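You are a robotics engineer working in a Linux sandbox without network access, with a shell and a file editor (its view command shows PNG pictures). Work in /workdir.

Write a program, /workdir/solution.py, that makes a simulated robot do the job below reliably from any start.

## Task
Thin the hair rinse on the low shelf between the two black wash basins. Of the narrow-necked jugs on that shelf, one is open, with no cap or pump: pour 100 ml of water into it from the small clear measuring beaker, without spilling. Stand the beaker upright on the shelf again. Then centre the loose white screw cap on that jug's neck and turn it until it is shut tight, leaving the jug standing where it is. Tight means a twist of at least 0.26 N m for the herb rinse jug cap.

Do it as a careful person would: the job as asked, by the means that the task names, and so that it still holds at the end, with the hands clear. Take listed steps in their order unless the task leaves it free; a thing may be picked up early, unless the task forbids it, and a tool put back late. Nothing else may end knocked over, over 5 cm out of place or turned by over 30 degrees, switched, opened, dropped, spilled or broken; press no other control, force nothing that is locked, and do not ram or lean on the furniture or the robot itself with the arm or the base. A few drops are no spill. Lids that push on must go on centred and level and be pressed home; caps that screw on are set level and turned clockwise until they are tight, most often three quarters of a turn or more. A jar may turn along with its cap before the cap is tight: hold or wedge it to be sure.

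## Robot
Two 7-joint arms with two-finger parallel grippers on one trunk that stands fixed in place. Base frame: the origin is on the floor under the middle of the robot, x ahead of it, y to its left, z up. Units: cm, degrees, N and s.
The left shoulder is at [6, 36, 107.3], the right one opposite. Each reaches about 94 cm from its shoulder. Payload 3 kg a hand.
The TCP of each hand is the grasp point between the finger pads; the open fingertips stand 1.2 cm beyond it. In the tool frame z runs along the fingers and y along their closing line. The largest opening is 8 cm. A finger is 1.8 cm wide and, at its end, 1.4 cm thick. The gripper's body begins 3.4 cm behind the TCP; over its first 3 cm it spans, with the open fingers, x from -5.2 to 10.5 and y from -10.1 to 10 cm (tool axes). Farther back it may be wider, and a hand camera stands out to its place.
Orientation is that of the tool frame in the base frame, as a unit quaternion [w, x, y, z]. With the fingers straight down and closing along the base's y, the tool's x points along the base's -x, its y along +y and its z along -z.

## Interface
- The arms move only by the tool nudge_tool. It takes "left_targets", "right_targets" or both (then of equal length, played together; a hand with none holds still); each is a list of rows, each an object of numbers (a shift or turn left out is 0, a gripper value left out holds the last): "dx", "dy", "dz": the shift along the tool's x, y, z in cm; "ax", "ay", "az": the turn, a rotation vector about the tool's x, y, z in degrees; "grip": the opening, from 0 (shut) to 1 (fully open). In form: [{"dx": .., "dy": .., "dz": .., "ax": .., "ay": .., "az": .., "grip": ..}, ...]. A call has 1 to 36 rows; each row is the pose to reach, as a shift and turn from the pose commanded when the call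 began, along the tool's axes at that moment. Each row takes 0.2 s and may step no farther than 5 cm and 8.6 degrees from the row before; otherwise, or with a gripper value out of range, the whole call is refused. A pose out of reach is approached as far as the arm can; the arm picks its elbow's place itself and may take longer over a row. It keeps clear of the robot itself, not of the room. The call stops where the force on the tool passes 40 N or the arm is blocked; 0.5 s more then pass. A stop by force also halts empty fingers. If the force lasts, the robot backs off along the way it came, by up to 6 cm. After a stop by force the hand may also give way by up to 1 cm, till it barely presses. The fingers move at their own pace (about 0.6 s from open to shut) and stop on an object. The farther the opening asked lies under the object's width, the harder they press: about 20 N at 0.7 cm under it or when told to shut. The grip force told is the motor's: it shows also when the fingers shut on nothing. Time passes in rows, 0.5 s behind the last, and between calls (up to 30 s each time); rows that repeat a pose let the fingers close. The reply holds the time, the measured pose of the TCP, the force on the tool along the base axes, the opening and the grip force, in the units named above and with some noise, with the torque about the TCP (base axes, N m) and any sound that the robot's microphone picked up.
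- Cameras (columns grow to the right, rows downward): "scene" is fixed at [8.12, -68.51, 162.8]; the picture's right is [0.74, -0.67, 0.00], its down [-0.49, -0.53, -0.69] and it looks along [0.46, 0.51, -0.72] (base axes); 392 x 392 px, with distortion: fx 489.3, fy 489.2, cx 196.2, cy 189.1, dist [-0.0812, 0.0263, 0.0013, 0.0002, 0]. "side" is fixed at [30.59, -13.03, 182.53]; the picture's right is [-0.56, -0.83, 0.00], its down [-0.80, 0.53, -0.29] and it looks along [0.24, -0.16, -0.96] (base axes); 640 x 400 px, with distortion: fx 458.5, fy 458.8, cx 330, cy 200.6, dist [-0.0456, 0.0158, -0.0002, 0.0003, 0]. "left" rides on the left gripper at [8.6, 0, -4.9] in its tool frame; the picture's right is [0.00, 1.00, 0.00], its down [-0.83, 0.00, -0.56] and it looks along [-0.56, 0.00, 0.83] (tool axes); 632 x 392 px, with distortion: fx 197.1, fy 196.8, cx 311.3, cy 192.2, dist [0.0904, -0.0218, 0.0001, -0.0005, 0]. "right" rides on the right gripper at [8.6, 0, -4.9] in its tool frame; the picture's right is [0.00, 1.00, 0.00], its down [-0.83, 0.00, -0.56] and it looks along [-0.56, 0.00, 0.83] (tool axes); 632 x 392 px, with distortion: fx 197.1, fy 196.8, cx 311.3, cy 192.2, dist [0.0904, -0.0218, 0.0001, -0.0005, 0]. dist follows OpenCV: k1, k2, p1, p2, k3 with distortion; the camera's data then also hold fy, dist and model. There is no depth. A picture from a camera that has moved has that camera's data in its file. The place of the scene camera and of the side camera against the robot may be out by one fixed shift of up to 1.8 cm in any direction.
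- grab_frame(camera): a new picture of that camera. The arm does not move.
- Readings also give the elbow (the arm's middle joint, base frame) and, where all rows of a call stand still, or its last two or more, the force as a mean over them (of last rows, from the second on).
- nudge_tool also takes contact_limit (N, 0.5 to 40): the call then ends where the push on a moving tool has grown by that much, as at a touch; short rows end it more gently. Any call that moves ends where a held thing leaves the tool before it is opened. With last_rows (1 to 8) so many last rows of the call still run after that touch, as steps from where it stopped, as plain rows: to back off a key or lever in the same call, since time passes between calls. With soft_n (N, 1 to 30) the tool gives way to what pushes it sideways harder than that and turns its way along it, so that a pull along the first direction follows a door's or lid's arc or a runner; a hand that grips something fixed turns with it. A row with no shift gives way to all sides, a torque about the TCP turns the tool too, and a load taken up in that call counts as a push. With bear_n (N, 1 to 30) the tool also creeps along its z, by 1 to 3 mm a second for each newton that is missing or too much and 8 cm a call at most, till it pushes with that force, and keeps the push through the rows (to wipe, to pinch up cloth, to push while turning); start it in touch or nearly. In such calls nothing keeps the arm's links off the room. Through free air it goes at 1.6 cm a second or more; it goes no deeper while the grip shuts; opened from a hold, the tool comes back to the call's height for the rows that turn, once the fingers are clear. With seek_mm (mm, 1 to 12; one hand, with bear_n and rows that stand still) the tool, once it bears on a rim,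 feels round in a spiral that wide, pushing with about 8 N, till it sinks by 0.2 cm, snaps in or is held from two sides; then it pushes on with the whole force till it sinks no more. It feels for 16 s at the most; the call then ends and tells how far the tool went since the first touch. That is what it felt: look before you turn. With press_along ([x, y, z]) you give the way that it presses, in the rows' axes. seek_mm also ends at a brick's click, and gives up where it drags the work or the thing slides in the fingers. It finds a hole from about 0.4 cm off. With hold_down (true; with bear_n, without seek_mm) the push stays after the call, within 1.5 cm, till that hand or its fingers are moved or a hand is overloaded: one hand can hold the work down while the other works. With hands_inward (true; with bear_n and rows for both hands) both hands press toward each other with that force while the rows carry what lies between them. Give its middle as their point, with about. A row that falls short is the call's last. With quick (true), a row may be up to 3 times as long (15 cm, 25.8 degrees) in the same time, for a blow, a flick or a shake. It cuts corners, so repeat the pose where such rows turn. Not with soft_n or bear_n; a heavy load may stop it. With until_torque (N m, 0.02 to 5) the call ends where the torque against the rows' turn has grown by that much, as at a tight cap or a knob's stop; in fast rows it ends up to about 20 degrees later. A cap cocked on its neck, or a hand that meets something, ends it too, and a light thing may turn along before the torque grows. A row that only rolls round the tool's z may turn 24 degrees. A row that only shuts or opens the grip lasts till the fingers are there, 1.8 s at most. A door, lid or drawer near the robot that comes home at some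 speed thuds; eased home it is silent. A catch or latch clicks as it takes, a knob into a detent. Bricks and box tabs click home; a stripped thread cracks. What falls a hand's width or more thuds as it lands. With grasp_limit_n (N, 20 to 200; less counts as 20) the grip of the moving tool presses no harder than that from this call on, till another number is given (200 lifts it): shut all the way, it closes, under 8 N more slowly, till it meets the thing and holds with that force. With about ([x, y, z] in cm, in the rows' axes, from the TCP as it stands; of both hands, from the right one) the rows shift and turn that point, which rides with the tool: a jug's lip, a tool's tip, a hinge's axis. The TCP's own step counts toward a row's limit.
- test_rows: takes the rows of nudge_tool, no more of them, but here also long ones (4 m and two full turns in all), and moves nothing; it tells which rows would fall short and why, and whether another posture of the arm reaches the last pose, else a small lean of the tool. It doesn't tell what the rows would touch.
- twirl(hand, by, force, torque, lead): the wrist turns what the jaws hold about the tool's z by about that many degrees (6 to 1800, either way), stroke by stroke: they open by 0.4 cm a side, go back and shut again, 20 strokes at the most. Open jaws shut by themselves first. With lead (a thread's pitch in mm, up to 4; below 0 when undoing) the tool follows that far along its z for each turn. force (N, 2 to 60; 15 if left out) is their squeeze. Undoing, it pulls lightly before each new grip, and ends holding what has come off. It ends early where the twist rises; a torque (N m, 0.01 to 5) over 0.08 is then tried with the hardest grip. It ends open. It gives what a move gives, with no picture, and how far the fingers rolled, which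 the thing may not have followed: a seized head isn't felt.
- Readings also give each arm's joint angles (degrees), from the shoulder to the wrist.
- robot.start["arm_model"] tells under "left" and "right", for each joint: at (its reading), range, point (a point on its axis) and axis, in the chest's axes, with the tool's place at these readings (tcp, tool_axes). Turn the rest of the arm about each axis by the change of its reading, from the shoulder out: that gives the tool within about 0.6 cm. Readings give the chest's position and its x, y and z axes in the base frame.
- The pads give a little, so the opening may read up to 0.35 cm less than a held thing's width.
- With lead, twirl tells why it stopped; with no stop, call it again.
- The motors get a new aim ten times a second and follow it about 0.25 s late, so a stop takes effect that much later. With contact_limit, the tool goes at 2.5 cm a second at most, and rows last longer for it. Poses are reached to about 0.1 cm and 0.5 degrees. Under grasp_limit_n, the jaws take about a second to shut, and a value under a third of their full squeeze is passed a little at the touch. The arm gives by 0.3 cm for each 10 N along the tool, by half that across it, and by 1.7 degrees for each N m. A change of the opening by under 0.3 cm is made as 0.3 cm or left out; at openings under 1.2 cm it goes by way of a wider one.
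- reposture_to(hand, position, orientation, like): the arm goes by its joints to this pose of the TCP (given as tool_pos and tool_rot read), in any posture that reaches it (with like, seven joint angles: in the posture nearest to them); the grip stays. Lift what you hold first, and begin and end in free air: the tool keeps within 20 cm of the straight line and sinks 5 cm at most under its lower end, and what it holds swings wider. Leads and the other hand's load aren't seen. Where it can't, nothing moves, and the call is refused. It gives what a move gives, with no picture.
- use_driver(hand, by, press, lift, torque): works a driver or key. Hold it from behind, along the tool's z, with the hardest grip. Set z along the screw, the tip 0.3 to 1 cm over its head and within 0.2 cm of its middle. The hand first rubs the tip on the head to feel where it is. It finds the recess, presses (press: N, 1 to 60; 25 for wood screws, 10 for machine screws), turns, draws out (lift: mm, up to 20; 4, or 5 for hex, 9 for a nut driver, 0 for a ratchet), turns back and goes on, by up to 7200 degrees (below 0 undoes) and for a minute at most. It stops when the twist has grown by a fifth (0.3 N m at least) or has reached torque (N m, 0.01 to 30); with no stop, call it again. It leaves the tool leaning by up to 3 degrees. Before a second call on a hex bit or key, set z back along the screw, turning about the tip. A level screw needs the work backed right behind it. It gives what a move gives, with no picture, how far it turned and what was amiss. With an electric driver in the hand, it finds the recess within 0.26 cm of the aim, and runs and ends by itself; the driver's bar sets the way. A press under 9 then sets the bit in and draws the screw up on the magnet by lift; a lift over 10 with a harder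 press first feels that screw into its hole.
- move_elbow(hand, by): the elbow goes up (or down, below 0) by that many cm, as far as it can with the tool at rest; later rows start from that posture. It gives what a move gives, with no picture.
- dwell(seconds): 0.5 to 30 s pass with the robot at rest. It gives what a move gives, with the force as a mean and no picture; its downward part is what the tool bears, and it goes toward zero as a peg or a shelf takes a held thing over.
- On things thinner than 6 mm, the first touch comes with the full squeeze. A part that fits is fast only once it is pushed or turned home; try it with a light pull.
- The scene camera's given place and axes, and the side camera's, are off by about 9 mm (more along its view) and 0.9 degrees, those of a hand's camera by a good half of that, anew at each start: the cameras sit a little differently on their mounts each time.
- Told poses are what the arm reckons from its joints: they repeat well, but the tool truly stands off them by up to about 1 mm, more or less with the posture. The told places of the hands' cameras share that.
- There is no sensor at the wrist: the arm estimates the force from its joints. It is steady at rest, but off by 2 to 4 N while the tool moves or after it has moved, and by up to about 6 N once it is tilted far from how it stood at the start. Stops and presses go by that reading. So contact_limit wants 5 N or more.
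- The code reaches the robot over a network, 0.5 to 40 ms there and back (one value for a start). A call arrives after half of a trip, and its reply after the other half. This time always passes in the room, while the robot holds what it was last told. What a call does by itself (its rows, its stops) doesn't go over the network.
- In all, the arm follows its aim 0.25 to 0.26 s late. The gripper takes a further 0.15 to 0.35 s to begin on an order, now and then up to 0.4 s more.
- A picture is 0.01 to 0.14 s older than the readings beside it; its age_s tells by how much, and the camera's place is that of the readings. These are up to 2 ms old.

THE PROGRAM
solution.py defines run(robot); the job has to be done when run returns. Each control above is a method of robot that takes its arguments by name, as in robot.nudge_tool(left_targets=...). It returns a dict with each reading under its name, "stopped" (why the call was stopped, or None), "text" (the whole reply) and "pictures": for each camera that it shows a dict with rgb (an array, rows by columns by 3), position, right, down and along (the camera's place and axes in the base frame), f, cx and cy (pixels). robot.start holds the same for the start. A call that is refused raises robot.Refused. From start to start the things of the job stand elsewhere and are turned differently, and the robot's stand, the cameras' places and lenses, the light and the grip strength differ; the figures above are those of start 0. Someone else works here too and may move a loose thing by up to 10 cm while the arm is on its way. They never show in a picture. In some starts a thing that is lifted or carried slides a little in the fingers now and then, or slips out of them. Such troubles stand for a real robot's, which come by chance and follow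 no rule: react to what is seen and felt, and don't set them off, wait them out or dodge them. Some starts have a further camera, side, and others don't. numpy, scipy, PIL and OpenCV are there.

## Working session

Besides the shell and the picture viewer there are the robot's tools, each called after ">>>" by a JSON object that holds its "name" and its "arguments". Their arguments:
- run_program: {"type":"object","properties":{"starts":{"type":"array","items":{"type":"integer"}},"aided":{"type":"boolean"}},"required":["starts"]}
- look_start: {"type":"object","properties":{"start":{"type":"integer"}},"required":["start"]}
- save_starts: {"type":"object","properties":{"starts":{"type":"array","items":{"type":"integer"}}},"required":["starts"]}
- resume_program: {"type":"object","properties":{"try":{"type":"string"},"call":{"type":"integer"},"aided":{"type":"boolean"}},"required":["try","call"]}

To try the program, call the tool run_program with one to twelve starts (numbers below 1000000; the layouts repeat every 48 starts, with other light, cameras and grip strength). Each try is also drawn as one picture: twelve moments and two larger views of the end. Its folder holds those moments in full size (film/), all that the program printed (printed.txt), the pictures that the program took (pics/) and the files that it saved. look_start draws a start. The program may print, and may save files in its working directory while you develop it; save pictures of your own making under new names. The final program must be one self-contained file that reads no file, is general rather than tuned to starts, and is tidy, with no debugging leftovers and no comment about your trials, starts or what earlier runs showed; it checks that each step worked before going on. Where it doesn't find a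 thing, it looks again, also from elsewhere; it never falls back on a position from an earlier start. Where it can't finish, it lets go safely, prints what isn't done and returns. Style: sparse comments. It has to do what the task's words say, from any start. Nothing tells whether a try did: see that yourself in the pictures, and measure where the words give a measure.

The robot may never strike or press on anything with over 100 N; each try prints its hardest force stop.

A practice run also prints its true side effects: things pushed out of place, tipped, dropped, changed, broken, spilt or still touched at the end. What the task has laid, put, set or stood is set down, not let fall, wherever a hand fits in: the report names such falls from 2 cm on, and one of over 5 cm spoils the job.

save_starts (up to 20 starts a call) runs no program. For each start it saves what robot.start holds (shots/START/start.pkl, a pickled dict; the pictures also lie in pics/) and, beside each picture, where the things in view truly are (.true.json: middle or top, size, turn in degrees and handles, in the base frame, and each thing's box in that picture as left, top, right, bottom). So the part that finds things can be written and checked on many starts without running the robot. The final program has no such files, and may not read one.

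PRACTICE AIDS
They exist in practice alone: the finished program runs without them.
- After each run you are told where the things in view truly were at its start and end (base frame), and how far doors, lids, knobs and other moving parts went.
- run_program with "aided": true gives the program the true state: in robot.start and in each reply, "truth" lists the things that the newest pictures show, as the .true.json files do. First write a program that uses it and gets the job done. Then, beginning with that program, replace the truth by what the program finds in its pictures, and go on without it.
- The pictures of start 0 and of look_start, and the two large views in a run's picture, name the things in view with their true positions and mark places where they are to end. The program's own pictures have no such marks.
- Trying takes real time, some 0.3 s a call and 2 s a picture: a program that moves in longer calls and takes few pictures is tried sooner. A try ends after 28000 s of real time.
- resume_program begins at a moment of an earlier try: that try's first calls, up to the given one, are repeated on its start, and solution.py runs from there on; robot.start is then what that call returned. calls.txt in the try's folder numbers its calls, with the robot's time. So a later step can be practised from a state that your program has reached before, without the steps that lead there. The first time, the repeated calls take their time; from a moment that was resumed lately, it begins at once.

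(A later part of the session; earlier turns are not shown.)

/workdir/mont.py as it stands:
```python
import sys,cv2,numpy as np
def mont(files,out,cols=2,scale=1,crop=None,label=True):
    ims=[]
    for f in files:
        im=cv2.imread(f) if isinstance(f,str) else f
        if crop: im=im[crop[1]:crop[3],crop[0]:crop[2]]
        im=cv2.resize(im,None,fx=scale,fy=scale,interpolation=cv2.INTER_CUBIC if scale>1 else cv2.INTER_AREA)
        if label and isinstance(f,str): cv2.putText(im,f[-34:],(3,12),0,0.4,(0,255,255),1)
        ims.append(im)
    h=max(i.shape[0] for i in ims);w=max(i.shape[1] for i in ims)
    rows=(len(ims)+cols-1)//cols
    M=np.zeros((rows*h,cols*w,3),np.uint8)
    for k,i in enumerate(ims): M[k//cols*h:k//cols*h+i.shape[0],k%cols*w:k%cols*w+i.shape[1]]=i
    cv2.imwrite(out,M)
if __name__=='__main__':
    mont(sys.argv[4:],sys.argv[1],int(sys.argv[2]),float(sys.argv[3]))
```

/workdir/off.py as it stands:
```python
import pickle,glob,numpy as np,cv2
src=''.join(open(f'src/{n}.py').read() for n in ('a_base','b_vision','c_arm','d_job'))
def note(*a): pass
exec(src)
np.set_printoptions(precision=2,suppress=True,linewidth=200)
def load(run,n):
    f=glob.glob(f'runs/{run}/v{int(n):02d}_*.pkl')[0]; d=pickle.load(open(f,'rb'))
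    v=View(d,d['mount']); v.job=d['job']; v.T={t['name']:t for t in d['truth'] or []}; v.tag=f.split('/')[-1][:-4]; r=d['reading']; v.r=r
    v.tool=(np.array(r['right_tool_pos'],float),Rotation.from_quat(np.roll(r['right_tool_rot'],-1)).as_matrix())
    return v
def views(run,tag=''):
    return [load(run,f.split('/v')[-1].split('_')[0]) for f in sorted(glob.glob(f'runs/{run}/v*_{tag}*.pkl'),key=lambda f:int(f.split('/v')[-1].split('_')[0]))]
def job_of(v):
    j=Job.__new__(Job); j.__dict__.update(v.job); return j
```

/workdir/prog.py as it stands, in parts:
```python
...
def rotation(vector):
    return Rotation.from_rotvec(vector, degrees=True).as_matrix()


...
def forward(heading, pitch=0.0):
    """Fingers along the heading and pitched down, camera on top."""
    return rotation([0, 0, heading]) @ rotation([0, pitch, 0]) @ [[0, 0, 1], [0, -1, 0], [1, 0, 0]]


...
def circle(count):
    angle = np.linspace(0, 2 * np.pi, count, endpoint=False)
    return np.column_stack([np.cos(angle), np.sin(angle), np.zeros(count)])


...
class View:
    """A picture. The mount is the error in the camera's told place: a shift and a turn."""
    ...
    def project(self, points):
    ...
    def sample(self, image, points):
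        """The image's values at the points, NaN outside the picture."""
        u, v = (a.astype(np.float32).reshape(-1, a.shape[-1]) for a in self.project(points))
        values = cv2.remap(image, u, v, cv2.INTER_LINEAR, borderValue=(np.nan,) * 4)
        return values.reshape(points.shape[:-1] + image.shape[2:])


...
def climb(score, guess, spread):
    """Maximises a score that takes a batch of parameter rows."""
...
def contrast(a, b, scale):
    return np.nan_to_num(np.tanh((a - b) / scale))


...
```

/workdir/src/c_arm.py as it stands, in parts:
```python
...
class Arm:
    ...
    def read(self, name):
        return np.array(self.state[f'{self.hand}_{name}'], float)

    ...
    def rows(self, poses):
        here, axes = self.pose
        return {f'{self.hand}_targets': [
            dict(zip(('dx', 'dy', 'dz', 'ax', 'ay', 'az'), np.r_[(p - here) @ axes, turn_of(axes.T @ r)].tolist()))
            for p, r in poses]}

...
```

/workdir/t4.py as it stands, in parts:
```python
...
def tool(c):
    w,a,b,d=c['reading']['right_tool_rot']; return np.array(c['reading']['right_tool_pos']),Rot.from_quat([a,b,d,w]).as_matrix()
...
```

View /workdir/v/a.png

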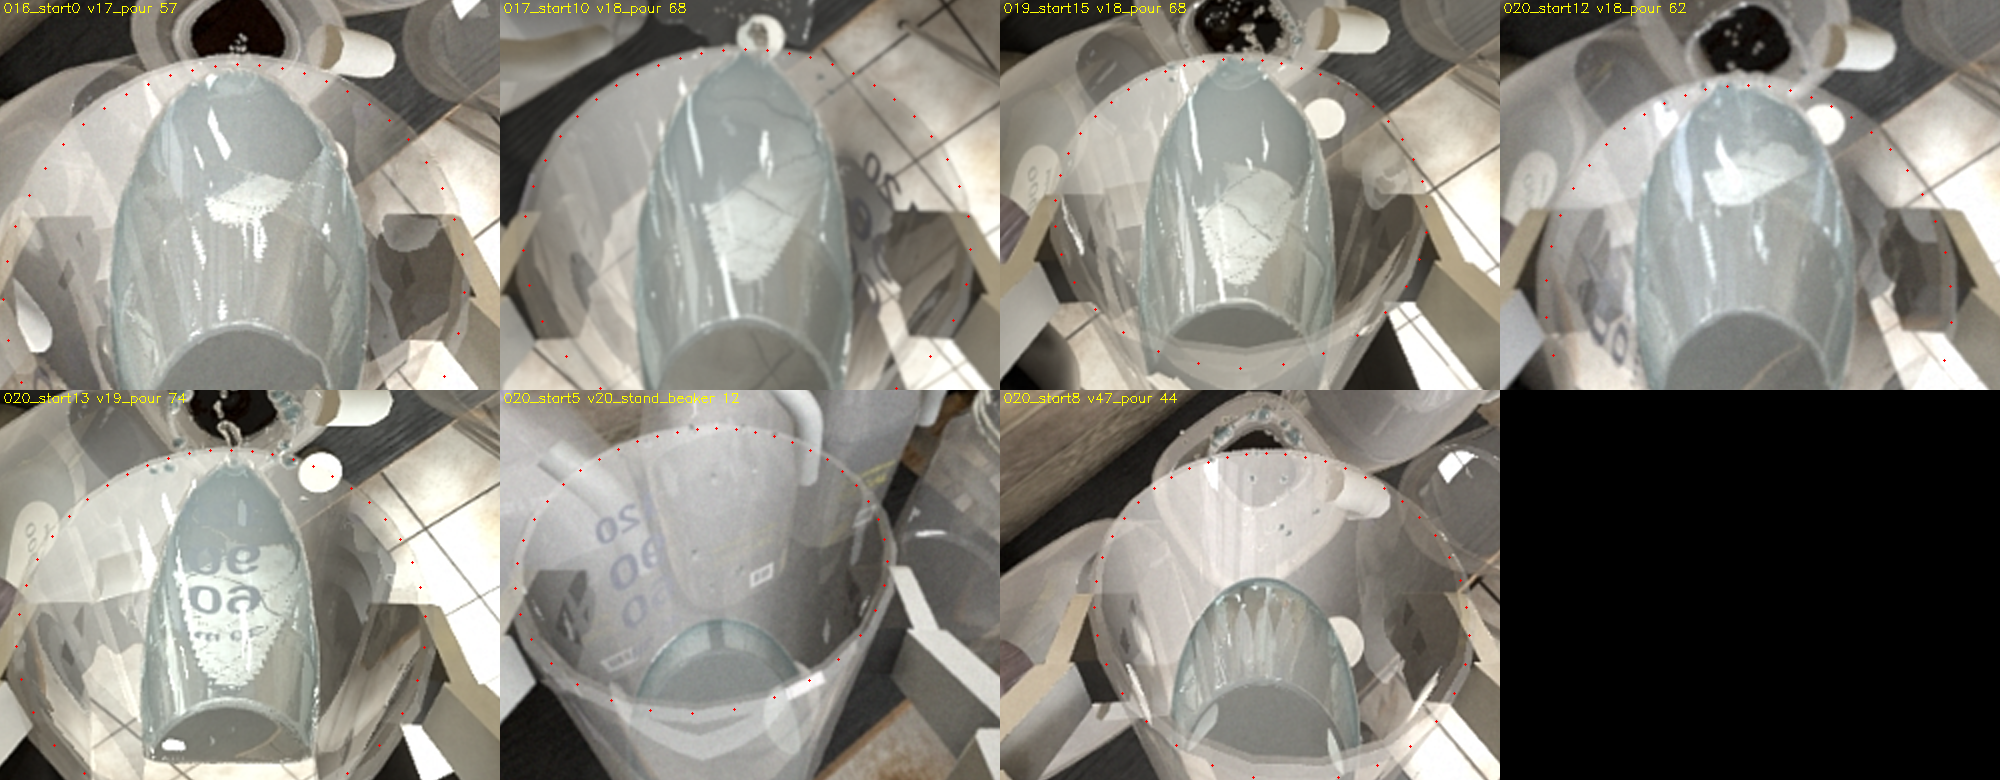

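```bash
cd /workdir; cat > t15.py <<'EOF'
from off import *
import time
data=pickle.load(open('held.pkl','rb'))
ring=np.roll(circle(96),1,axis=1)
# radial profiles at the true pose, for the rim and the floor
import collections
def prof(d,depth,radii,sel=slice(None)):
    v=View(d['pic'],d['pic']['mount']); p,R=d['true']
    P=d['tool'][0]+(p+(radii[:,None,None]*ring-(depth,0,0))@R.T)@d['tool'][1].T
    return v.sample(v.grey,P)
far=ring[:,2]>.3
hi=[d for d in data if d['tilt']>45]; lo=[d for d in data if d['tilt']<=45]
r=np.arange(2.9,3.7,.05)
for S in (hi,lo):
    A=np.array([prof(d,0,r) for d in S]); A-=A[:,:1]*0+np.nanmean(A,1,keepdims=True)
    print('rim far',np.nanmedian(A[:,:,far],(0,2)).round(0)); print('rim near',np.nanmedian(A[:,:,ring[:,2]<-.3],(0,2)).round(0))
print(r)
r=np.arange(1.9,3.3,.1)
for S in (hi,lo):
    A=np.array([prof(d,9.8,r) for d in S]); A-=np.nanmean(A,1,keepdims=True)
    print('floor far',np.nanmedian(A[:,:,far],(0,2)).round(0))
print(r)
EOF
python t15.py 2>&1 | grep -v -i -e warn -e "A-="
```

```text
rim far [ 20.  20.  20.  20.  19.  19.  18.  16.  13.   9.   3.  -4. -15. -27. -36. -42. -46.]
rim near [-9. -9. -9. -8. -6. -2.  2.  5.  7.  7.  5.  5.  7.  9. 11. 12. 14.]
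rim far [ 17.  16.  16.  16.  16.  15.  15.  15.  13.  11.   6.  -3. -16. -26. -32. -35. -37.]
rim near [-21. -21. -20. -18. -13.  -4.   8.  20.  23.  21.  12.   5.   2.   4.   4.   3.   4.]
[2.9  2.95 3.   3.05 3.1  3.15 3.2  3.25 3.3  3.35 3.4  3.45 3.5  3.55 3.6  3.65 3.7 ]
floor far [-14.  -8.  -3.  -0.   1.   2.   2.   2.   2.   1.   1.   1.   1.   1.]
floor far [-9. -8. -6. -4. -3. -2. -0.  1.  2.  4.  5.  5.  5.  5.]
[1.9 2.  2.1 2.2 2.3 2.4 2.5 2.6 2.7 2.8 2.9 3.  3.1 3.2]
```

```bash
cd /workdir; cat > t14.py <<'EOF'
from off import *
seqs=[]
for d in sorted(glob.glob('runs/01[679]*')+glob.glob('runs/020*')):
    run=d[5:]; V=views(run); base=None
    for v in V:
        w=v.r['right_width']; B=v.T.get('measuring beaker')
        if not (5.8<w<7 and B): base=None; continue
        loc=(np.array(B['centre'])-v.tool[0])@v.tool[1]
        pitch=np.degrees(np.arctan2(-v.tool[1][2,2],v.tool[1][2,0]))
        rec=dict(name=run+' '+v.tag,pic={k:v.picture[k] for k in v.picture if k not in('reading','truth','job')},tool=v.tool,tilt=B['tilt'],w=w)
        if base is None:
            hd=np.degrees(np.arctan2(v.tool[1][0,1],-v.tool[1][1,1]))
            g=((v.job['beaker']-v.tool[0])@v.tool[1],v.tool[1].T@forward(hd)); base=(g,loc,-pitch); rec['g']=g; seqs.append([rec]); continue
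        g,loc0,ang0=base; da=B['tilt']-pitch-ang0
        if B['tilt']<6 and len(seqs[-1])>1: continue
        if B['tilt']<6: da=0
        R=rotation([0,-da,0]); ax=g[1][:,0]
        rec['d']=np.r_[((loc-loc0)+5*(R@ax-ax))[[0,2]],-da]; seqs[-1].append(rec)
pickle.dump(seqs,open('held.pkl','wb')); print(len(seqs),sum(map(len,seqs)))
EOF
python t14.py
cat > t15.py <<'EOF'
from off import *
import time,sys
seqs=pickle.load(open('held.pkl','rb'))
ring=np.roll(circle(72),1,axis=1)
def pts(rec,g,rows,outline):
    R=rec['tool'][1]@rotation(rows[:,3:]@np.array([[0,1,0],[0,0,1.]]))@g[1]
    return (rec['tool'][0]+(g[0]+rows[:,:3])@rec['tool'][1].T)[:,None]+outline@R.transpose(0,2,1)
def step(v,rec,g,rows,r,d,s,depth=0):
    return contrast(v.sample(v.grey,pts(rec,g,rows,(r-d)*ring-(depth,0,0))),v.sample(v.grey,pts(rec,g,rows,(r+d)*ring-(depth,0,0))),s).mean(-1)
def align(v,rec,g,rows,r,s,depth=0):
    if not hasattr(v,'slope'): v.slope=np.dstack(np.gradient(v.grey)[::-1])
    P=pts(rec,g,rows,r*ring-(depth,0,0)); u,w=v.project(P); t=np.roll(u+1j*w,1,-1)-np.roll(u+1j*w,-1,-1)
    G=np.nan_to_num(v.sample(v.slope,P)); G=G[...,0]+1j*G[...,1]
    return (-((G*np.conj(t)/abs(t))**2).real/(abs(G)**2+s*s)).mean(-1)
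V={'ridge':lambda *a:(step(*a,3.36,.075,10)-step(*a,3.22,.075,10))/2,
   'step':lambda *a:step(*a,3.4,.05,12),
   'step+in':lambda *a:step(*a,3.4,.05,12)-.5*step(*a,3.2,.05,8),
   'align':lambda *a:align(*a,3.4,4),
   'step+align':lambda *a:step(*a,3.4,.05,12)+align(*a,3.4,4),
   'all':lambda *a:step(*a,3.4,.05,12)-.5*step(*a,3.2,.05,8)+align(*a,3.4,4),
   'all+floor':lambda *a:step(*a,3.4,.05,12)-.5*step(*a,3.2,.05,8)+align(*a,3.4,4)+.5*align(*a,2.5,4,9.75)}
rnd=np.random.default_rng(1)
for name in sys.argv[1:]:
    f=V[name]; E=[]; M=[]; C=[]; t0=time.time(); names=[]
    for S in seqs[::2]:
        b=S[0]; v=View(b['pic'],b['pic']['mount']); c,s0=climb(lambda r:f(v,b,b['g'],r),np.zeros(5),(.15,.1,.15,1.5,1.5)); C.append(np.r_[c,s0])
        for rec in S[1:]:
            v=View(rec['pic'],rec['pic']['mount'])
            def sc(r): return f(v,rec,b['g'],c+r[:,[0,0,1,2,0]]*(1,0,1,1,0))
            e,s=climb(sc,rec['d'],(.12,.12,1.5))
            T=rec['d']+rnd.uniform(-1,1,(2000,3))*(1.5,.8,10); T=T[(abs(T-e)>(.4,.4,5)).any(1)]; val=sc(T)
            E.append(np.r_[e-rec['d'],s,s-val.max(),rec['tilt']]); names.append(rec['name'])
    E=np.array(E); print(name,'base',np.mean(C,0),np.std(C,0),'%.0fs'%(time.time()-t0))
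    for m in (E[:,5]<46,E[:,5]>=46): print('   bias',E[m,:3].mean(0),'sd',E[m,:3].std(0),'max',abs(E[m,:3]).max(0),'score',np.percentile(E[m,3],[0,10,50]),'margin',np.percentile(E[m,4],[0,10,50]))
EOF
(python t15.py ridge step step+in align > o1.txt &  python t15.py step+align all all+floor > o2.txt; wait); cat o1.txt o2.txt
```

```text
23 201
ridge base [ 0.1   0.02 -0.01  0.1   0.14  0.83] [0.08 0.05 0.09 0.48 0.34 0.05] 17s
   bias [-0.02 -0.03  0.03] sd [0.04 0.05 0.95] max [0.1  0.13 2.67] score [0.29 0.36 0.58] margin [0.07 0.12 0.29]
   bias [-0.07 -0.03 -0.08] sd [0.09 0.1  1.58] max [0.31 0.25 3.68] score [0.14 0.22 0.28] margin [-0.09 -0.    0.08]
step base [0.09 0.03 0.03 0.58 0.21 0.86] [0.1  0.05 0.08 0.99 0.65 0.07] 10s
   bias [ 0.01 -0.03 -0.5 ] sd [0.07 0.07 1.34] max [0.16 0.2  4.29] score [0.54 0.62 0.72] margin [0.07 0.16 0.23]
   bias [-0.07 -0.02  1.74] sd [0.11 0.12 1.87] max [0.29 0.5  5.04] score [0.33 0.41 0.5 ] margin [-0.2  -0.03  0.06]
step+in base [0.08 0.02 0.02 0.42 0.15 1.27] [0.09 0.06 0.09 0.88 0.55 0.08] 19s
   bias [-0.   -0.02 -0.18] sd [0.05 0.06 1.1 ] max [0.14 0.2  3.17] score [0.57 0.71 0.92] margin [0.16 0.23 0.42]
   bias [-0.06 -0.04  0.27] sd [0.11 0.11 1.83] max [0.32 0.52 5.37] score [0.29 0.39 0.49] margin [-0.12 -0.03  0.12]
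align base [0.06 0.04 0.09 0.01 0.19 0.85] [0.1  0.04 0.11 0.94 0.31 0.04] 11s
   bias [-0.04  0.04 -0.08] sd [0.06 0.1  1.04] max [0.19 0.21 3.46] score [0.55 0.6  0.7 ] margin [0.02 0.11 0.18]
   bias [-0.    0.07 -0.68] sd [0.09 0.11 1.4 ] max [0.29 0.32 5.47] score [0.43 0.53 0.61] margin [0.   0.08 0.13]
step+align base [0.1  0.02 0.02 0.02 0.16 1.68] [0.08 0.05 0.08 0.35 0.42 0.1 ] 16s
   bias [-0.01 -0.02 -0.07] sd [0.06 0.05 1.04] max [0.2  0.17 3.35] score [0.92 1.16 1.33] margin [0.14 0.19 0.43]
   bias [-0.06  0.01  1.32] sd [0.08 0.09 1.62] max [0.26 0.2  5.73] score [0.71 0.87 1.02] margin [-0.11  0.07  0.15]
all base [ 0.11  0.02  0.02 -0.15  0.16  2.09] [0.08 0.04 0.08 0.34 0.32 0.1 ] 30s
   bias [-0.02 -0.02  0.2 ] sd [0.06 0.05 0.9 ] max [0.16 0.17 3.03] score [1.11 1.22 1.54] margin [0.23 0.35 0.65]
   bias [-0.07  0.01  1.  ] sd [0.11 0.09 1.65] max [0.32 0.2  7.36] score [0.64 0.83 0.97] margin [0.01 0.07 0.22]
all+floor base [ 0.11  0.02  0.02 -0.07  0.09  2.09] [0.08 0.05 0.08 0.38 0.3  0.11] 36s
   bias [-0.02 -0.02  0.09] sd [0.06 0.05 0.95] max [0.19 0.17 3.21] score [1.22 1.35 1.64] margin [0.22 0.41 0.7 ]
   bias [-0.04 -0.    0.2 ] sd [0.09 0.09 1.51] max [0.26 0.19 3.41] score [0.64 0.83 1.01] margin [-0.16  0.03  0.19]
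```

```bash
cd /workdir; python - <<'EOF'
s=open('t15.py').read()
s=s.replace("rnd=np","""V.update({'a+r':lambda *a:align(*a,3.4,4)+.6*V['ridge'](*a),
 'a2':lambda *a:align(*a,3.4,2),
 'aa':lambda *a:align(*a,3.4,2.5)+.5*align(*a,3.2,2.5),
 'a+r+f':lambda *a:align(*a,3.4,2.5)+.6*V['ridge'](*a)+.4*align(*a,2.45,4,9.75),
 'a+f':lambda *a:align(*a,3.4,2.5)+.5*align(*a,2.45,4,9.75),
 'a2+r':lambda *a:align(*a,3.38,2.5)+.6*V['ridge'](*a)})
rnd=np""")
open('t15.py','w').write(s)
EOF
(python t15.py a+r a2 aa > o1.txt &  python t15.py a+r+f a+f a2+r > o2.txt; wait); cat o1.txt o2.txt
```

```text
a+r base [ 0.1   0.02  0.02 -0.16  0.16  1.34] [0.07 0.05 0.08 0.3  0.3  0.06] 30s
   bias [-0.02 -0.01  0.3 ] sd [0.05 0.05 0.73] max [0.15 0.12 2.51] score [0.68 0.8  0.97] margin [0.08 0.2  0.41]
   bias [-0.03  0.02  0.27] sd [0.08 0.1  1.27] max [0.3  0.27 3.7 ] score [0.46 0.58 0.69] margin [-0.01  0.05  0.18]
a2 base [ 0.05  0.03  0.11 -0.08  0.22  0.9 ] [0.12 0.04 0.13 1.06 0.63 0.03] 10s
   bias [-0.05  0.05  0.15] sd [0.07 0.1  1.14] max [0.26 0.37 3.32] score [0.59 0.68 0.78] margin [0.05 0.1  0.2 ]
   bias [-0.03  0.06 -0.13] sd [0.09 0.1  1.36] max [0.29 0.3  3.6 ] score [0.39 0.58 0.67] margin [-0.02  0.07  0.13]
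aa base [0.11 0.02 0.04 0.62 0.25 1.26] [0.07 0.05 0.07 0.59 0.33 0.05] 18s
   bias [-0.03  0.   -0.24] sd [0.06 0.06 0.82] max [0.21 0.13 1.73] score [0.7  0.86 0.98] margin [0.08 0.16 0.32]
   bias [-0.01  0.04 -0.62] sd [0.07 0.1  1.24] max [0.16 0.2  3.12] score [0.64 0.8  0.88] margin [0.07 0.13 0.2 ]
a+r+f base [0.09 0.02 0.02 0.02 0.21 1.36] [0.08 0.05 0.08 0.38 0.48 0.07] 38s
   bias [-0.02 -0.02  0.23] sd [0.05 0.05 0.99] max [0.14 0.13 2.74] score [0.76 0.9  1.07] margin [0.09 0.25 0.41]
   bias [-0.    0.01 -0.54] sd [0.09 0.1  1.85] max [0.35 0.23 4.93] score [0.54 0.64 0.76] margin [-0.06  0.03  0.17]
a+f base [0.01 0.03 0.15 0.58 0.42 0.9 ] [0.13 0.04 0.13 1.54 1.12 0.06] 19s
   bias [-0.03  0.02 -0.45] sd [0.08 0.11 1.51] max [0.24 0.34 4.24] score [0.54 0.68 0.81] margin [0.04 0.11 0.21]
   bias [-0.02  0.06 -1.03] sd [0.08 0.08 1.57] max [0.21 0.25 4.85] score [0.41 0.58 0.67] margin [-0.11  0.02  0.11]
a2+r base [ 0.12  0.03 -0.01 -0.31  0.2   1.36] [0.08 0.05 0.08 0.24 0.34 0.06] 26s
   bias [-0.04 -0.01  0.72] sd [0.06 0.05 1.  ] max [0.22 0.12 3.84] score [0.74 0.86 1.01] margin [0.03 0.23 0.41]
   bias [-0.03  0.03  0.42] sd [0.09 0.11 1.47] max [0.27 0.37 3.81] score [0.52 0.64 0.73] margin [-0.03  0.06  0.16]
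```

```bash
cd /workdir; cat > t16.py <<'EOF'
from off import *
import sys
for d in sorted(glob.glob('runs/020*')):
    run=d[5:]; out=[]
    for v in views(run,'take_cap')+views(run,'seat_cap'):
        C=v.T.get('herb rinse jug cap')
        if C and v.r['right_width']<5: out.append('%s%s/%s'%(v.tag[4:8],((np.array(C['centre'])-v.tool[0])@v.tool[1]).round(1),C['tilt']))
    print(run,*out)
ims=[]
from mont import mont
for r in (0,3,5,7,11,13):
    v=views(f'020_start{r}','seat_cap')[0]; ims.append(cv2.resize(v.picture['rgb'][150:350,190:430,::-1],None,fx=2,fy=2,interpolation=cv2.INTER_CUBIC))
mont(ims,'v/a.png',3)
EOF
python t16.py
```

```text
020_start0 take[ 0.  -0.   0.4]/1 seat[-0.1 -0.1  0.6]/0 seat[ 0.  -0.   0.6]/0 seat[-0.   0.   0.6]/0
020_start11 take[0.  0.  0.4]/0 seat[ 0.  -0.   0.3]/0 seat[ 0.1 -0.   0.4]/0 seat[ 0.  -0.   0.4]/0
020_start12 take[ 0.  -0.1  0.5]/0 seat[-0.1  0.   0.6]/0 seat[-0.1 -0.   0.6]/0 seat[-0.1 -0.   0.6]/0
020_start13 take[ 0.1 -0.1  0.5]/0 seat[ 0.  -0.   0.5]/1 seat[ 0.1 -0.   0.5]/2 seat[ 0.1 -0.1  0.6]/0
020_start2 take[ 0.  -0.1  0.5]/1 seat[0.1 0.  0.5]/0 seat[0.1 0.  0.6]/0 seat[0.  0.  0.7]/0
020_start3 take[ 0.2 -0.1  0.1]/1 seat[0.1 0.  0.1]/1 seat[ 0.2 -0.   0.1]/1 seat[0.2 0.  0.2]/0
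020_start5 take[0.1 0.  0.5]/0 seat[ 0.1 -0.   0.5]/1 seat[0.  0.  0.5]/1 seat[0.1 0.1 0.6]/0
020_start7 take[0.1 0.  0.7]/1 seat[ 0.  -0.   0.7]/1 seat[-0.   0.   0.7]/0 seat[0.  0.  0.8]/0
020_start8 take[ 0.  -0.   0.3]/1 seat[ 0.  -0.   0.3]/0 seat[-0.  -0.   0.5]/0 seat[ 0.  -0.   0.6]/0
020_start9 take[0.1 0.1 0.3]/3 seat[0.2 0.  0.2]/3 seat[0.1 0.  0.2]/3 seat[0.1 0.  0.3]/0
```

View /workdir/v/a.png

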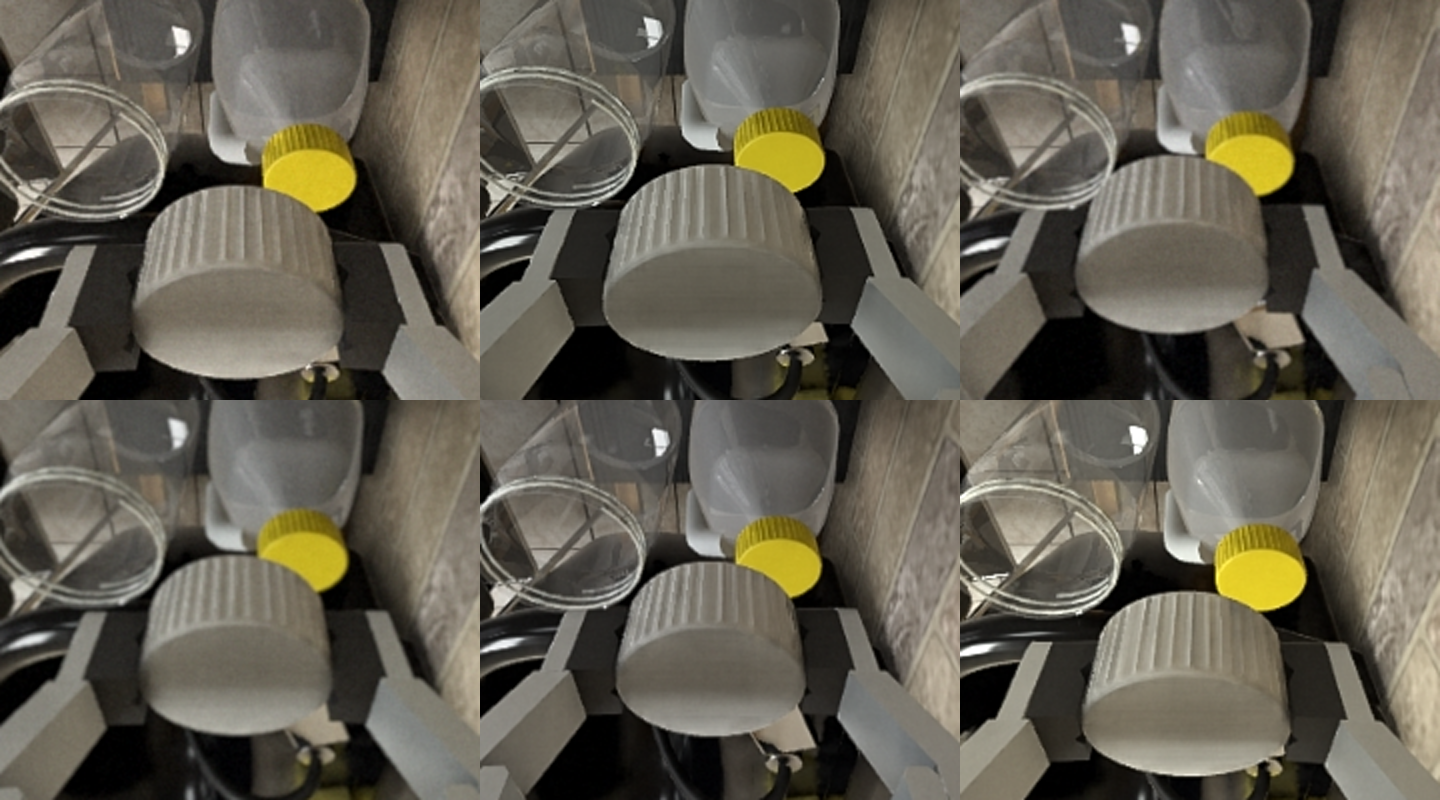

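```bash
cd /workdir && cat mk.sh && wc -l src/*.py && cat src/a_base.py src/b_vision.py
```

```text
#!/bin/bash
cd /workdir; cat src/a_base.py src/b_vision.py src/c_arm.py src/d_job.py > prog.py
if [ "$1" = final ]; then grep -v '# DEV$' prog.py > solution.py; else cat prog.py src/z_dev.py $1 > solution.py; fi
python -c "import solution"
   88 src/a_base.py
  225 src/b_vision.py
   98 src/c_arm.py
  422 src/d_job.py
   32 src/z_dev.py
  865 total
"""Pours 100 ml from the measuring beaker into the open jug, then screws the cap on tight.

The right arm does the work and its hand camera does the measuring. Units: cm, degrees, ml, N.
"""
import itertools

import cv2
import numpy as np
from scipy.optimize import brentq, least_squares
from scipy.spatial.transform import Rotation

DOSE, ENOUGH = 100.0, 94.0
ROW_HEIGHT = 92.2
JUG_HEIGHT, JUG_PITCH, NECK_HALF_WIDTH = 26.8, 11.8, 1.5
CAP_RADIUS, CAP_HEIGHT = 2.1, 1.8
JAR_RADIUS, JAR_HEIGHT = 5.4, 22.0
BEAKER_HEIGHT, BEAKER_FLOOR, BORE_FOOT, BORE_TOP, RIM_RADIUS = 10.0, 0.2, 2.55, 3.25, 3.29
UP = np.array([0.0, 0.0, 1.0])


class Unfinished(Exception):
    pass


class Slipped(Unfinished):
    pass


# Geometry. A pose is a pair of a position and a rotation matrix.

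def rotation(vector):
    return Rotation.from_rotvec(vector, degrees=True).as_matrix()


def turn_of(matrix):
    return Rotation.from_matrix(matrix).as_rotvec(degrees=True)


def forward(heading, pitch=0.0):
    """Fingers along the heading and pitched down, camera on top."""
    return rotation([0, 0, heading]) @ rotation([0, pitch, 0]) @ [[0, 0, 1], [0, -1, 0], [1, 0, 0]]


def downward(yaw=0.0, roll=0.0, lean=0.0):
    """Fingers down, camera toward the robot."""
    return rotation([roll, lean, 0]) @ rotation([0, 0, yaw]) @ np.diag([-1.0, 1.0, -1.0])


def apart(a, b):
    return np.linalg.norm(a[0] - b[0]), np.linalg.norm(turn_of(a[1].T @ b[1]))


def between(poses, step=2.5, turn=7.0):
    """Poses along straight lines through the given ones, without the first."""
    path = []
    for a, b in zip(poses, poses[1:]):
        shift, angle = apart(a, b)
        count = int(max(1, np.ceil(shift / step), np.ceil(angle / turn)))
        spin = turn_of(a[1].T @ b[1])
        path += [(a[0] + (b[0] - a[0]) * t, a[1] @ rotation(spin * t))
                 for t in np.arange(1, count + 1) / count]
    return path


def circle(count):
    angle = np.linspace(0, 2 * np.pi, count, endpoint=False)
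    return np.column_stack([np.cos(angle), np.sin(angle), np.zeros(count)])


def bore(height):
    return BORE_FOOT + (BORE_TOP - BORE_FOOT) * height / BEAKER_HEIGHT


def volume(level, tilt=0.0):
    """Water in the beaker when its surface crosses the axis at that level."""
    height = BEAKER_FLOOR + (BEAKER_HEIGHT - BEAKER_FLOOR) * (np.arange(1000) + 0.5) / 1000
    radius = bore(height)
    u = np.clip((height - level) / max(np.tan(np.radians(tilt)), 0.01) / radius, -1, 1)
    return np.mean(radius ** 2 * (np.arccos(u) - u * np.sqrt(1 - u * u))) * (BEAKER_HEIGHT - BEAKER_FLOOR)


def brim_tilt(water):
    """The tilt at which that much water just reaches the lip."""
    def held(tilt):
        return volume(BEAKER_HEIGHT - BORE_TOP * np.tan(np.radians(tilt)), tilt)
    return brentq(lambda tilt: held(tilt) - np.clip(water, held(85.0), held(1.0)), 1.0, 85.0)


# Vision

class View:
    """A picture. The mount is the error in the camera's told place: a shift and a turn."""

    def __init__(self, picture, mount=np.zeros(6)):
        self.picture = picture
        self.colour = cv2.GaussianBlur(picture['rgb'].astype(np.float32), (0, 0), 0.6)
        self.grey = self.colour.mean(axis=2)
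        self.remount(mount)

    def remount(self, mount):
        axes = np.column_stack([self.picture[key] for key in ('right', 'down', 'along')])
        self.eye = self.picture['position'] + axes @ mount[:3]
        self.axes = axes @ rotation(mount[3:])

    def lens(self):
        p = self.picture
        matrix = np.array([[p['f'], 0, p['cx']], [0, p.get('fy', p['f']), p['cy']], [0, 0, 1.0]])
        return matrix, np.asarray(p.get('dist', np.zeros(5)), float)

    def rays(self, pixels):
        flat = cv2.undistortPointsIter(np.reshape(pixels, (-1, 1, 2)), *self.lens(), None, None, (3, 30, 1e-9))
        return np.column_stack([flat.reshape(-1, 2), np.ones(len(flat))])

    def project(self, points):
        matrix, (k1, k2, p1, p2, k3) = self.lens()
        local = (points - self.eye) @ self.axes
        depth = np.maximum(local[..., 2], 1e-3)
        x, y = np.clip(local[..., 0] / depth, -2, 2), np.clip(local[..., 1] / depth, -1.5, 1.5)
        r2 = x * x + y * y
        gain = 1 + r2 * (k1 + r2 * (k2 + r2 * k3))
        return (matrix[0, 0] * (x * gain + 2 * p1 * x * y + p2 * (r2 + 2 * x * x)) + matrix[0, 2],
                matrix[1, 1] * (y * gain + 2 * p2 * x * y + p1 * (r2 + 2 * y * y)) + matrix[1, 2])

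    def sample(self, image, points):
        """The image's values at the points, NaN outside the picture."""
        u, v = (a.astype(np.float32).reshape(-1, a.shape[-1]) for a in self.project(points))
        values = cv2.remap(image, u, v, cv2.INTER_LINEAR, borderValue=(np.nan,) * 4)
        return values.reshape(points.shape[:-1] + image.shape[2:])


def features(view):
    grey = cv2.createCLAHE(2.0, (6, 4)).apply(cv2.cvtColor(view.picture['rgb'], cv2.COLOR_RGB2GRAY))
    points, codes = cv2.SIFT_create(2500, contrastThreshold=0.015,
                                    enable_precise_upscale=True).detectAndCompute(grey, None)
    if len(points) < 20:
        raise Unfinished('the hand camera shows nothing')
    return view.rays(np.array([point.pt for point in points])), np.sqrt(codes / codes.sum(1, keepdims=True))


def epipolar_error(a, b, rays_a, rays_b):
    essential = a.axes.T @ np.cross(b.eye - a.eye, b.axes.T).T
    line_a, line_b = rays_b @ essential.T, rays_a @ essential
    size = np.sqrt((line_a[:, :2] ** 2 + line_b[:, :2] ** 2).sum(1))
    return a.picture['f'] * (rays_a * line_a).sum(1) / size


def calibrate(views):
    """The mount with which the views agree best on the features that they share, None if too few."""
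    pairs = []
    for (a, (rays_a, codes_a)), (b, (rays_b, codes_b)) in itertools.combinations(
            [(view, features(view)) for view in views], 2):
        if np.linalg.norm(a.eye - b.eye) < 3:
            continue
        likeness = codes_a @ codes_b.T
        match = likeness.argmax(1)
        second, first = np.partition(likeness, -2, axis=1)[:, -2:].T
        sure = (1 - first < 0.64 * (1 - second)) & (likeness.argmax(0)[match] == np.arange(len(match)))
        ra, rb = rays_a[sure], rays_b[match[sure]]
        keep = (abs(epipolar_error(a, b, ra, rb)) < 8) & (np.linalg.norm(ra - rb, axis=1) > 0.02)
        if keep.sum() > 8:
            pairs.append((a, b, ra[keep], rb[keep]))

    def errors(mount):
        for view in views:
            view.remount(mount)
        return np.concatenate([epipolar_error(*pair) for pair in pairs] + [mount / 2])

    mount = np.zeros(6)
    for scale in (2.0, 0.5):
        mount = least_squares(errors, mount, loss='cauchy', f_scale=scale).x
    return mount if (abs(errors(mount)) < 1).sum() > 150 else None


class Plane:
    """A level grid onto which pictures are laid to search them."""

    def __init__(self, low, high, z, step):
        x, y = np.meshgrid(np.arange(low[0], high[0], step), np.arange(low[1], high[1], step), indexing='ij')
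        self.points, self.step = np.dstack([x, y, np.full_like(x, z)]), step

    def offsets(self, reach):
        line = np.arange(-int(reach / self.step), int(reach / self.step) + 1) * self.step
        return line[:, None] + 1j * line

    def discs(self, image, radius):
        """How much higher the image is within the radius than just outside it."""
        r = abs(self.offsets(2 * radius)) / radius
        inside, outside = r < 0.85, (r > 1.4) & (r < 2)
        return cv2.filter2D(np.nan_to_num(image), -1, inside / inside.sum() - outside / outside.sum())

    def rings(self, views, radius):
        """How well edges follow a ring of that radius, over the views that show it."""
        offset = self.offsets(radius + 0.5)
        band = np.exp(-((abs(offset) - radius) / 0.15) ** 2)
        kernel = band * np.exp(2j * np.angle(offset)) / band.sum()
        votes, seen = 0, 0
        for view in views:
            grey = view.sample(view.grey, self.points)
            dx, dy = np.gradient(grey, self.step)
            slope = np.nan_to_num(dx + 1j * dy)
            field = slope ** 2 / (abs(slope) ** 2 + 15 ** 2)
            votes += cv2.filter2D(field.real, -1, kernel.real) + cv2.filter2D(field.imag, -1, kernel.imag)
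            seen += cv2.filter2D(np.isfinite(grey).astype(np.float32), -1, abs(kernel))
        return votes / np.maximum(seen, 0.6 * len(views))

    def peak(self, score):
        index = np.unravel_index(score.argmax(), score.shape)
        return self.points[index], score[index]


def climb(score, guess, spread):
    """Maximises a score that takes a batch of parameter rows."""
    random, best = np.random.default_rng(0), np.asarray(guess, float)
    for k in range(16):
        tries = best + random.normal(size=(200, len(best))) * spread * 0.8 ** k
        tries[0] = best
        values = score(tries)
        best = tries[values.argmax()]
    return best, values.max()


def contrast(a, b, scale):
    return np.nan_to_num(np.tanh((a - b) / scale))


def ridge(view, centres, outline, width):
    """How much brighter an outline is than its two sides, from -1 to 1."""
    scales = np.array([1 - width, 1, 1 + width])[:, None, None, None]
    inner, on, outer = view.sample(view.grey, centres[:, None] + scales * outline)
    return (contrast(on, inner, 10) + contrast(on, outer, 10)).mean(-1) / 2


def find_row(view, cap_top):
    """The place between the yellow and the lilac jug cap."""
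    plane = Plane((30, -75), (100, 15), cap_top, 0.25)
    red, green, blue = np.moveaxis(view.sample(view.colour, plane.points), -1, 0)
    light = red + green + blue + 90
    yellow = plane.discs((np.minimum(red, green) - blue) / light, CAP_RADIUS) / 0.25
    lilac = plane.discs((blue + 0.3 * red - 1.3 * green) / light, CAP_RADIUS) / 0.05
    slack, shift = np.ones((7, 7), np.uint8), round(JUG_PITCH / plane.step)
    both = np.minimum(np.roll(cv2.dilate(yellow, slack), shift, 1), np.roll(cv2.dilate(lilac, slack), -shift, 1))
    return plane.peak(cv2.GaussianBlur(both, (0, 0), 2))


def fit_neck(views, guess, spread):
    """The neck's mouth is a rounded square: x, y, z and its turn."""
    rays = circle(64)
    outline = NECK_HALF_WIDTH * rays / ((abs(rays) ** 3.2).sum(1) ** (1 / 3.2))[:, None]

    def score(rows):
        turned = outline @ rotation(rows[:, 3:] * UP).transpose(0, 2, 1)
        return np.mean([ridge(view, rows[:, :3], turned, 0.11) for view in views], axis=0)
    return climb(score, guess, spread)


def fit_standing_beaker(views, guess, spread=(0.3, 0.3, 0.15)):
    """The middle of the rim."""
    def score(rows):
        return np.mean([ridge(view, rows, RIM_RADIUS * circle(96), 0.05) for view in views], axis=0)
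    return climb(score, guess, spread)


def fit_level(views, rims):
    """The water's depth in the standing beaker: its surface is bluer and darker than the wall."""
    levels = np.arange(BEAKER_FLOOR + 0.05, BEAKER_HEIGHT - 0.5, 0.02)
    score = 0
    for view, rim in zip(views, rims):
        middles = rim + (levels - BEAKER_HEIGHT)[:, None] * UP
        red, green, blue = np.moveaxis(view.colour, -1, 0)
        tint = (green + blue) / 2 - red - 0.15 * view.grey
        inner, outer = (view.sample(tint, middles[:, None] + (bore(levels) + side)[:, None, None] * circle(128))
                        for side in (-0.15, 0.15))
        score += contrast(inner, outer, 5).mean(-1) / len(views)
    score = cv2.GaussianBlur(score, (0, 0), 2).ravel()
    return levels[score.argmax()], score.max()


def held_rim(view, tool, grasp):
    """Scores changes to the beaker's pose in the hand; its x is the axis, its origin the rim's middle."""
    outline = RIM_RADIUS * np.roll(circle(96), 1, axis=1)

    def score(rows):
        axes = tool[1] @ grasp[1] @ rotation(np.column_stack([0 * rows[:, 0], rows[:, 3:]]))
        return ridge(view, tool[0] + (grasp[0] + rows[:, :3]) @ tool[1].T, outline @ axes.transpose(0, 2, 1), 0.045)
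    return score


def cap_outline(view, tops, axes):
    """How much brighter a cap is than what lies around it, along its outline."""
    out = circle(72) @ np.swapaxes(axes, -1, -2)
    edge = tops[:, None] + CAP_RADIUS * out
    facing = ((view.eye - edge) * out).sum(-1, keepdims=True) > 0
    edge = edge - facing * CAP_HEIGHT * axes[..., None, :, 2]
    gap = 1.3 * np.linalg.norm(tops[0] - view.eye) / view.picture['f']
    return contrast(view.sample(view.grey, edge - gap * out), view.sample(view.grey, edge + gap * out), 100).mean(-1)


def fit_held_cap(view, tool, top):
    """The cap's top in the hand's axes, and its tilt about the line between the fingers."""
    def score(rows):
        axes = tool[1] @ rotation(rows[:, 3:] * (0, 1, 0)) @ downward()
        return cap_outline(view, tool[0] + rows[:, :3] @ tool[1].T, axes)
    return climb(score, np.r_[top, 0], (0.3, 0.1, 0.3, 5))


def find_cap(views, plane):
    """The middle of the white cap's top."""
    white = [plane.discs(view.sample(view.colour.min(axis=2), plane.points) / 255, CAP_RADIUS) for view in views]
    guess, _ = plane.peak(np.mean(white, axis=0) * np.clip(plane.rings(views, CAP_RADIUS) + 0.3, 0, 1))
    return climb(lambda rows: np.mean([cap_outline(view, rows, np.eye(3)) for view in views], axis=0),
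                 guess, (0.3, 0.3, 0))
```

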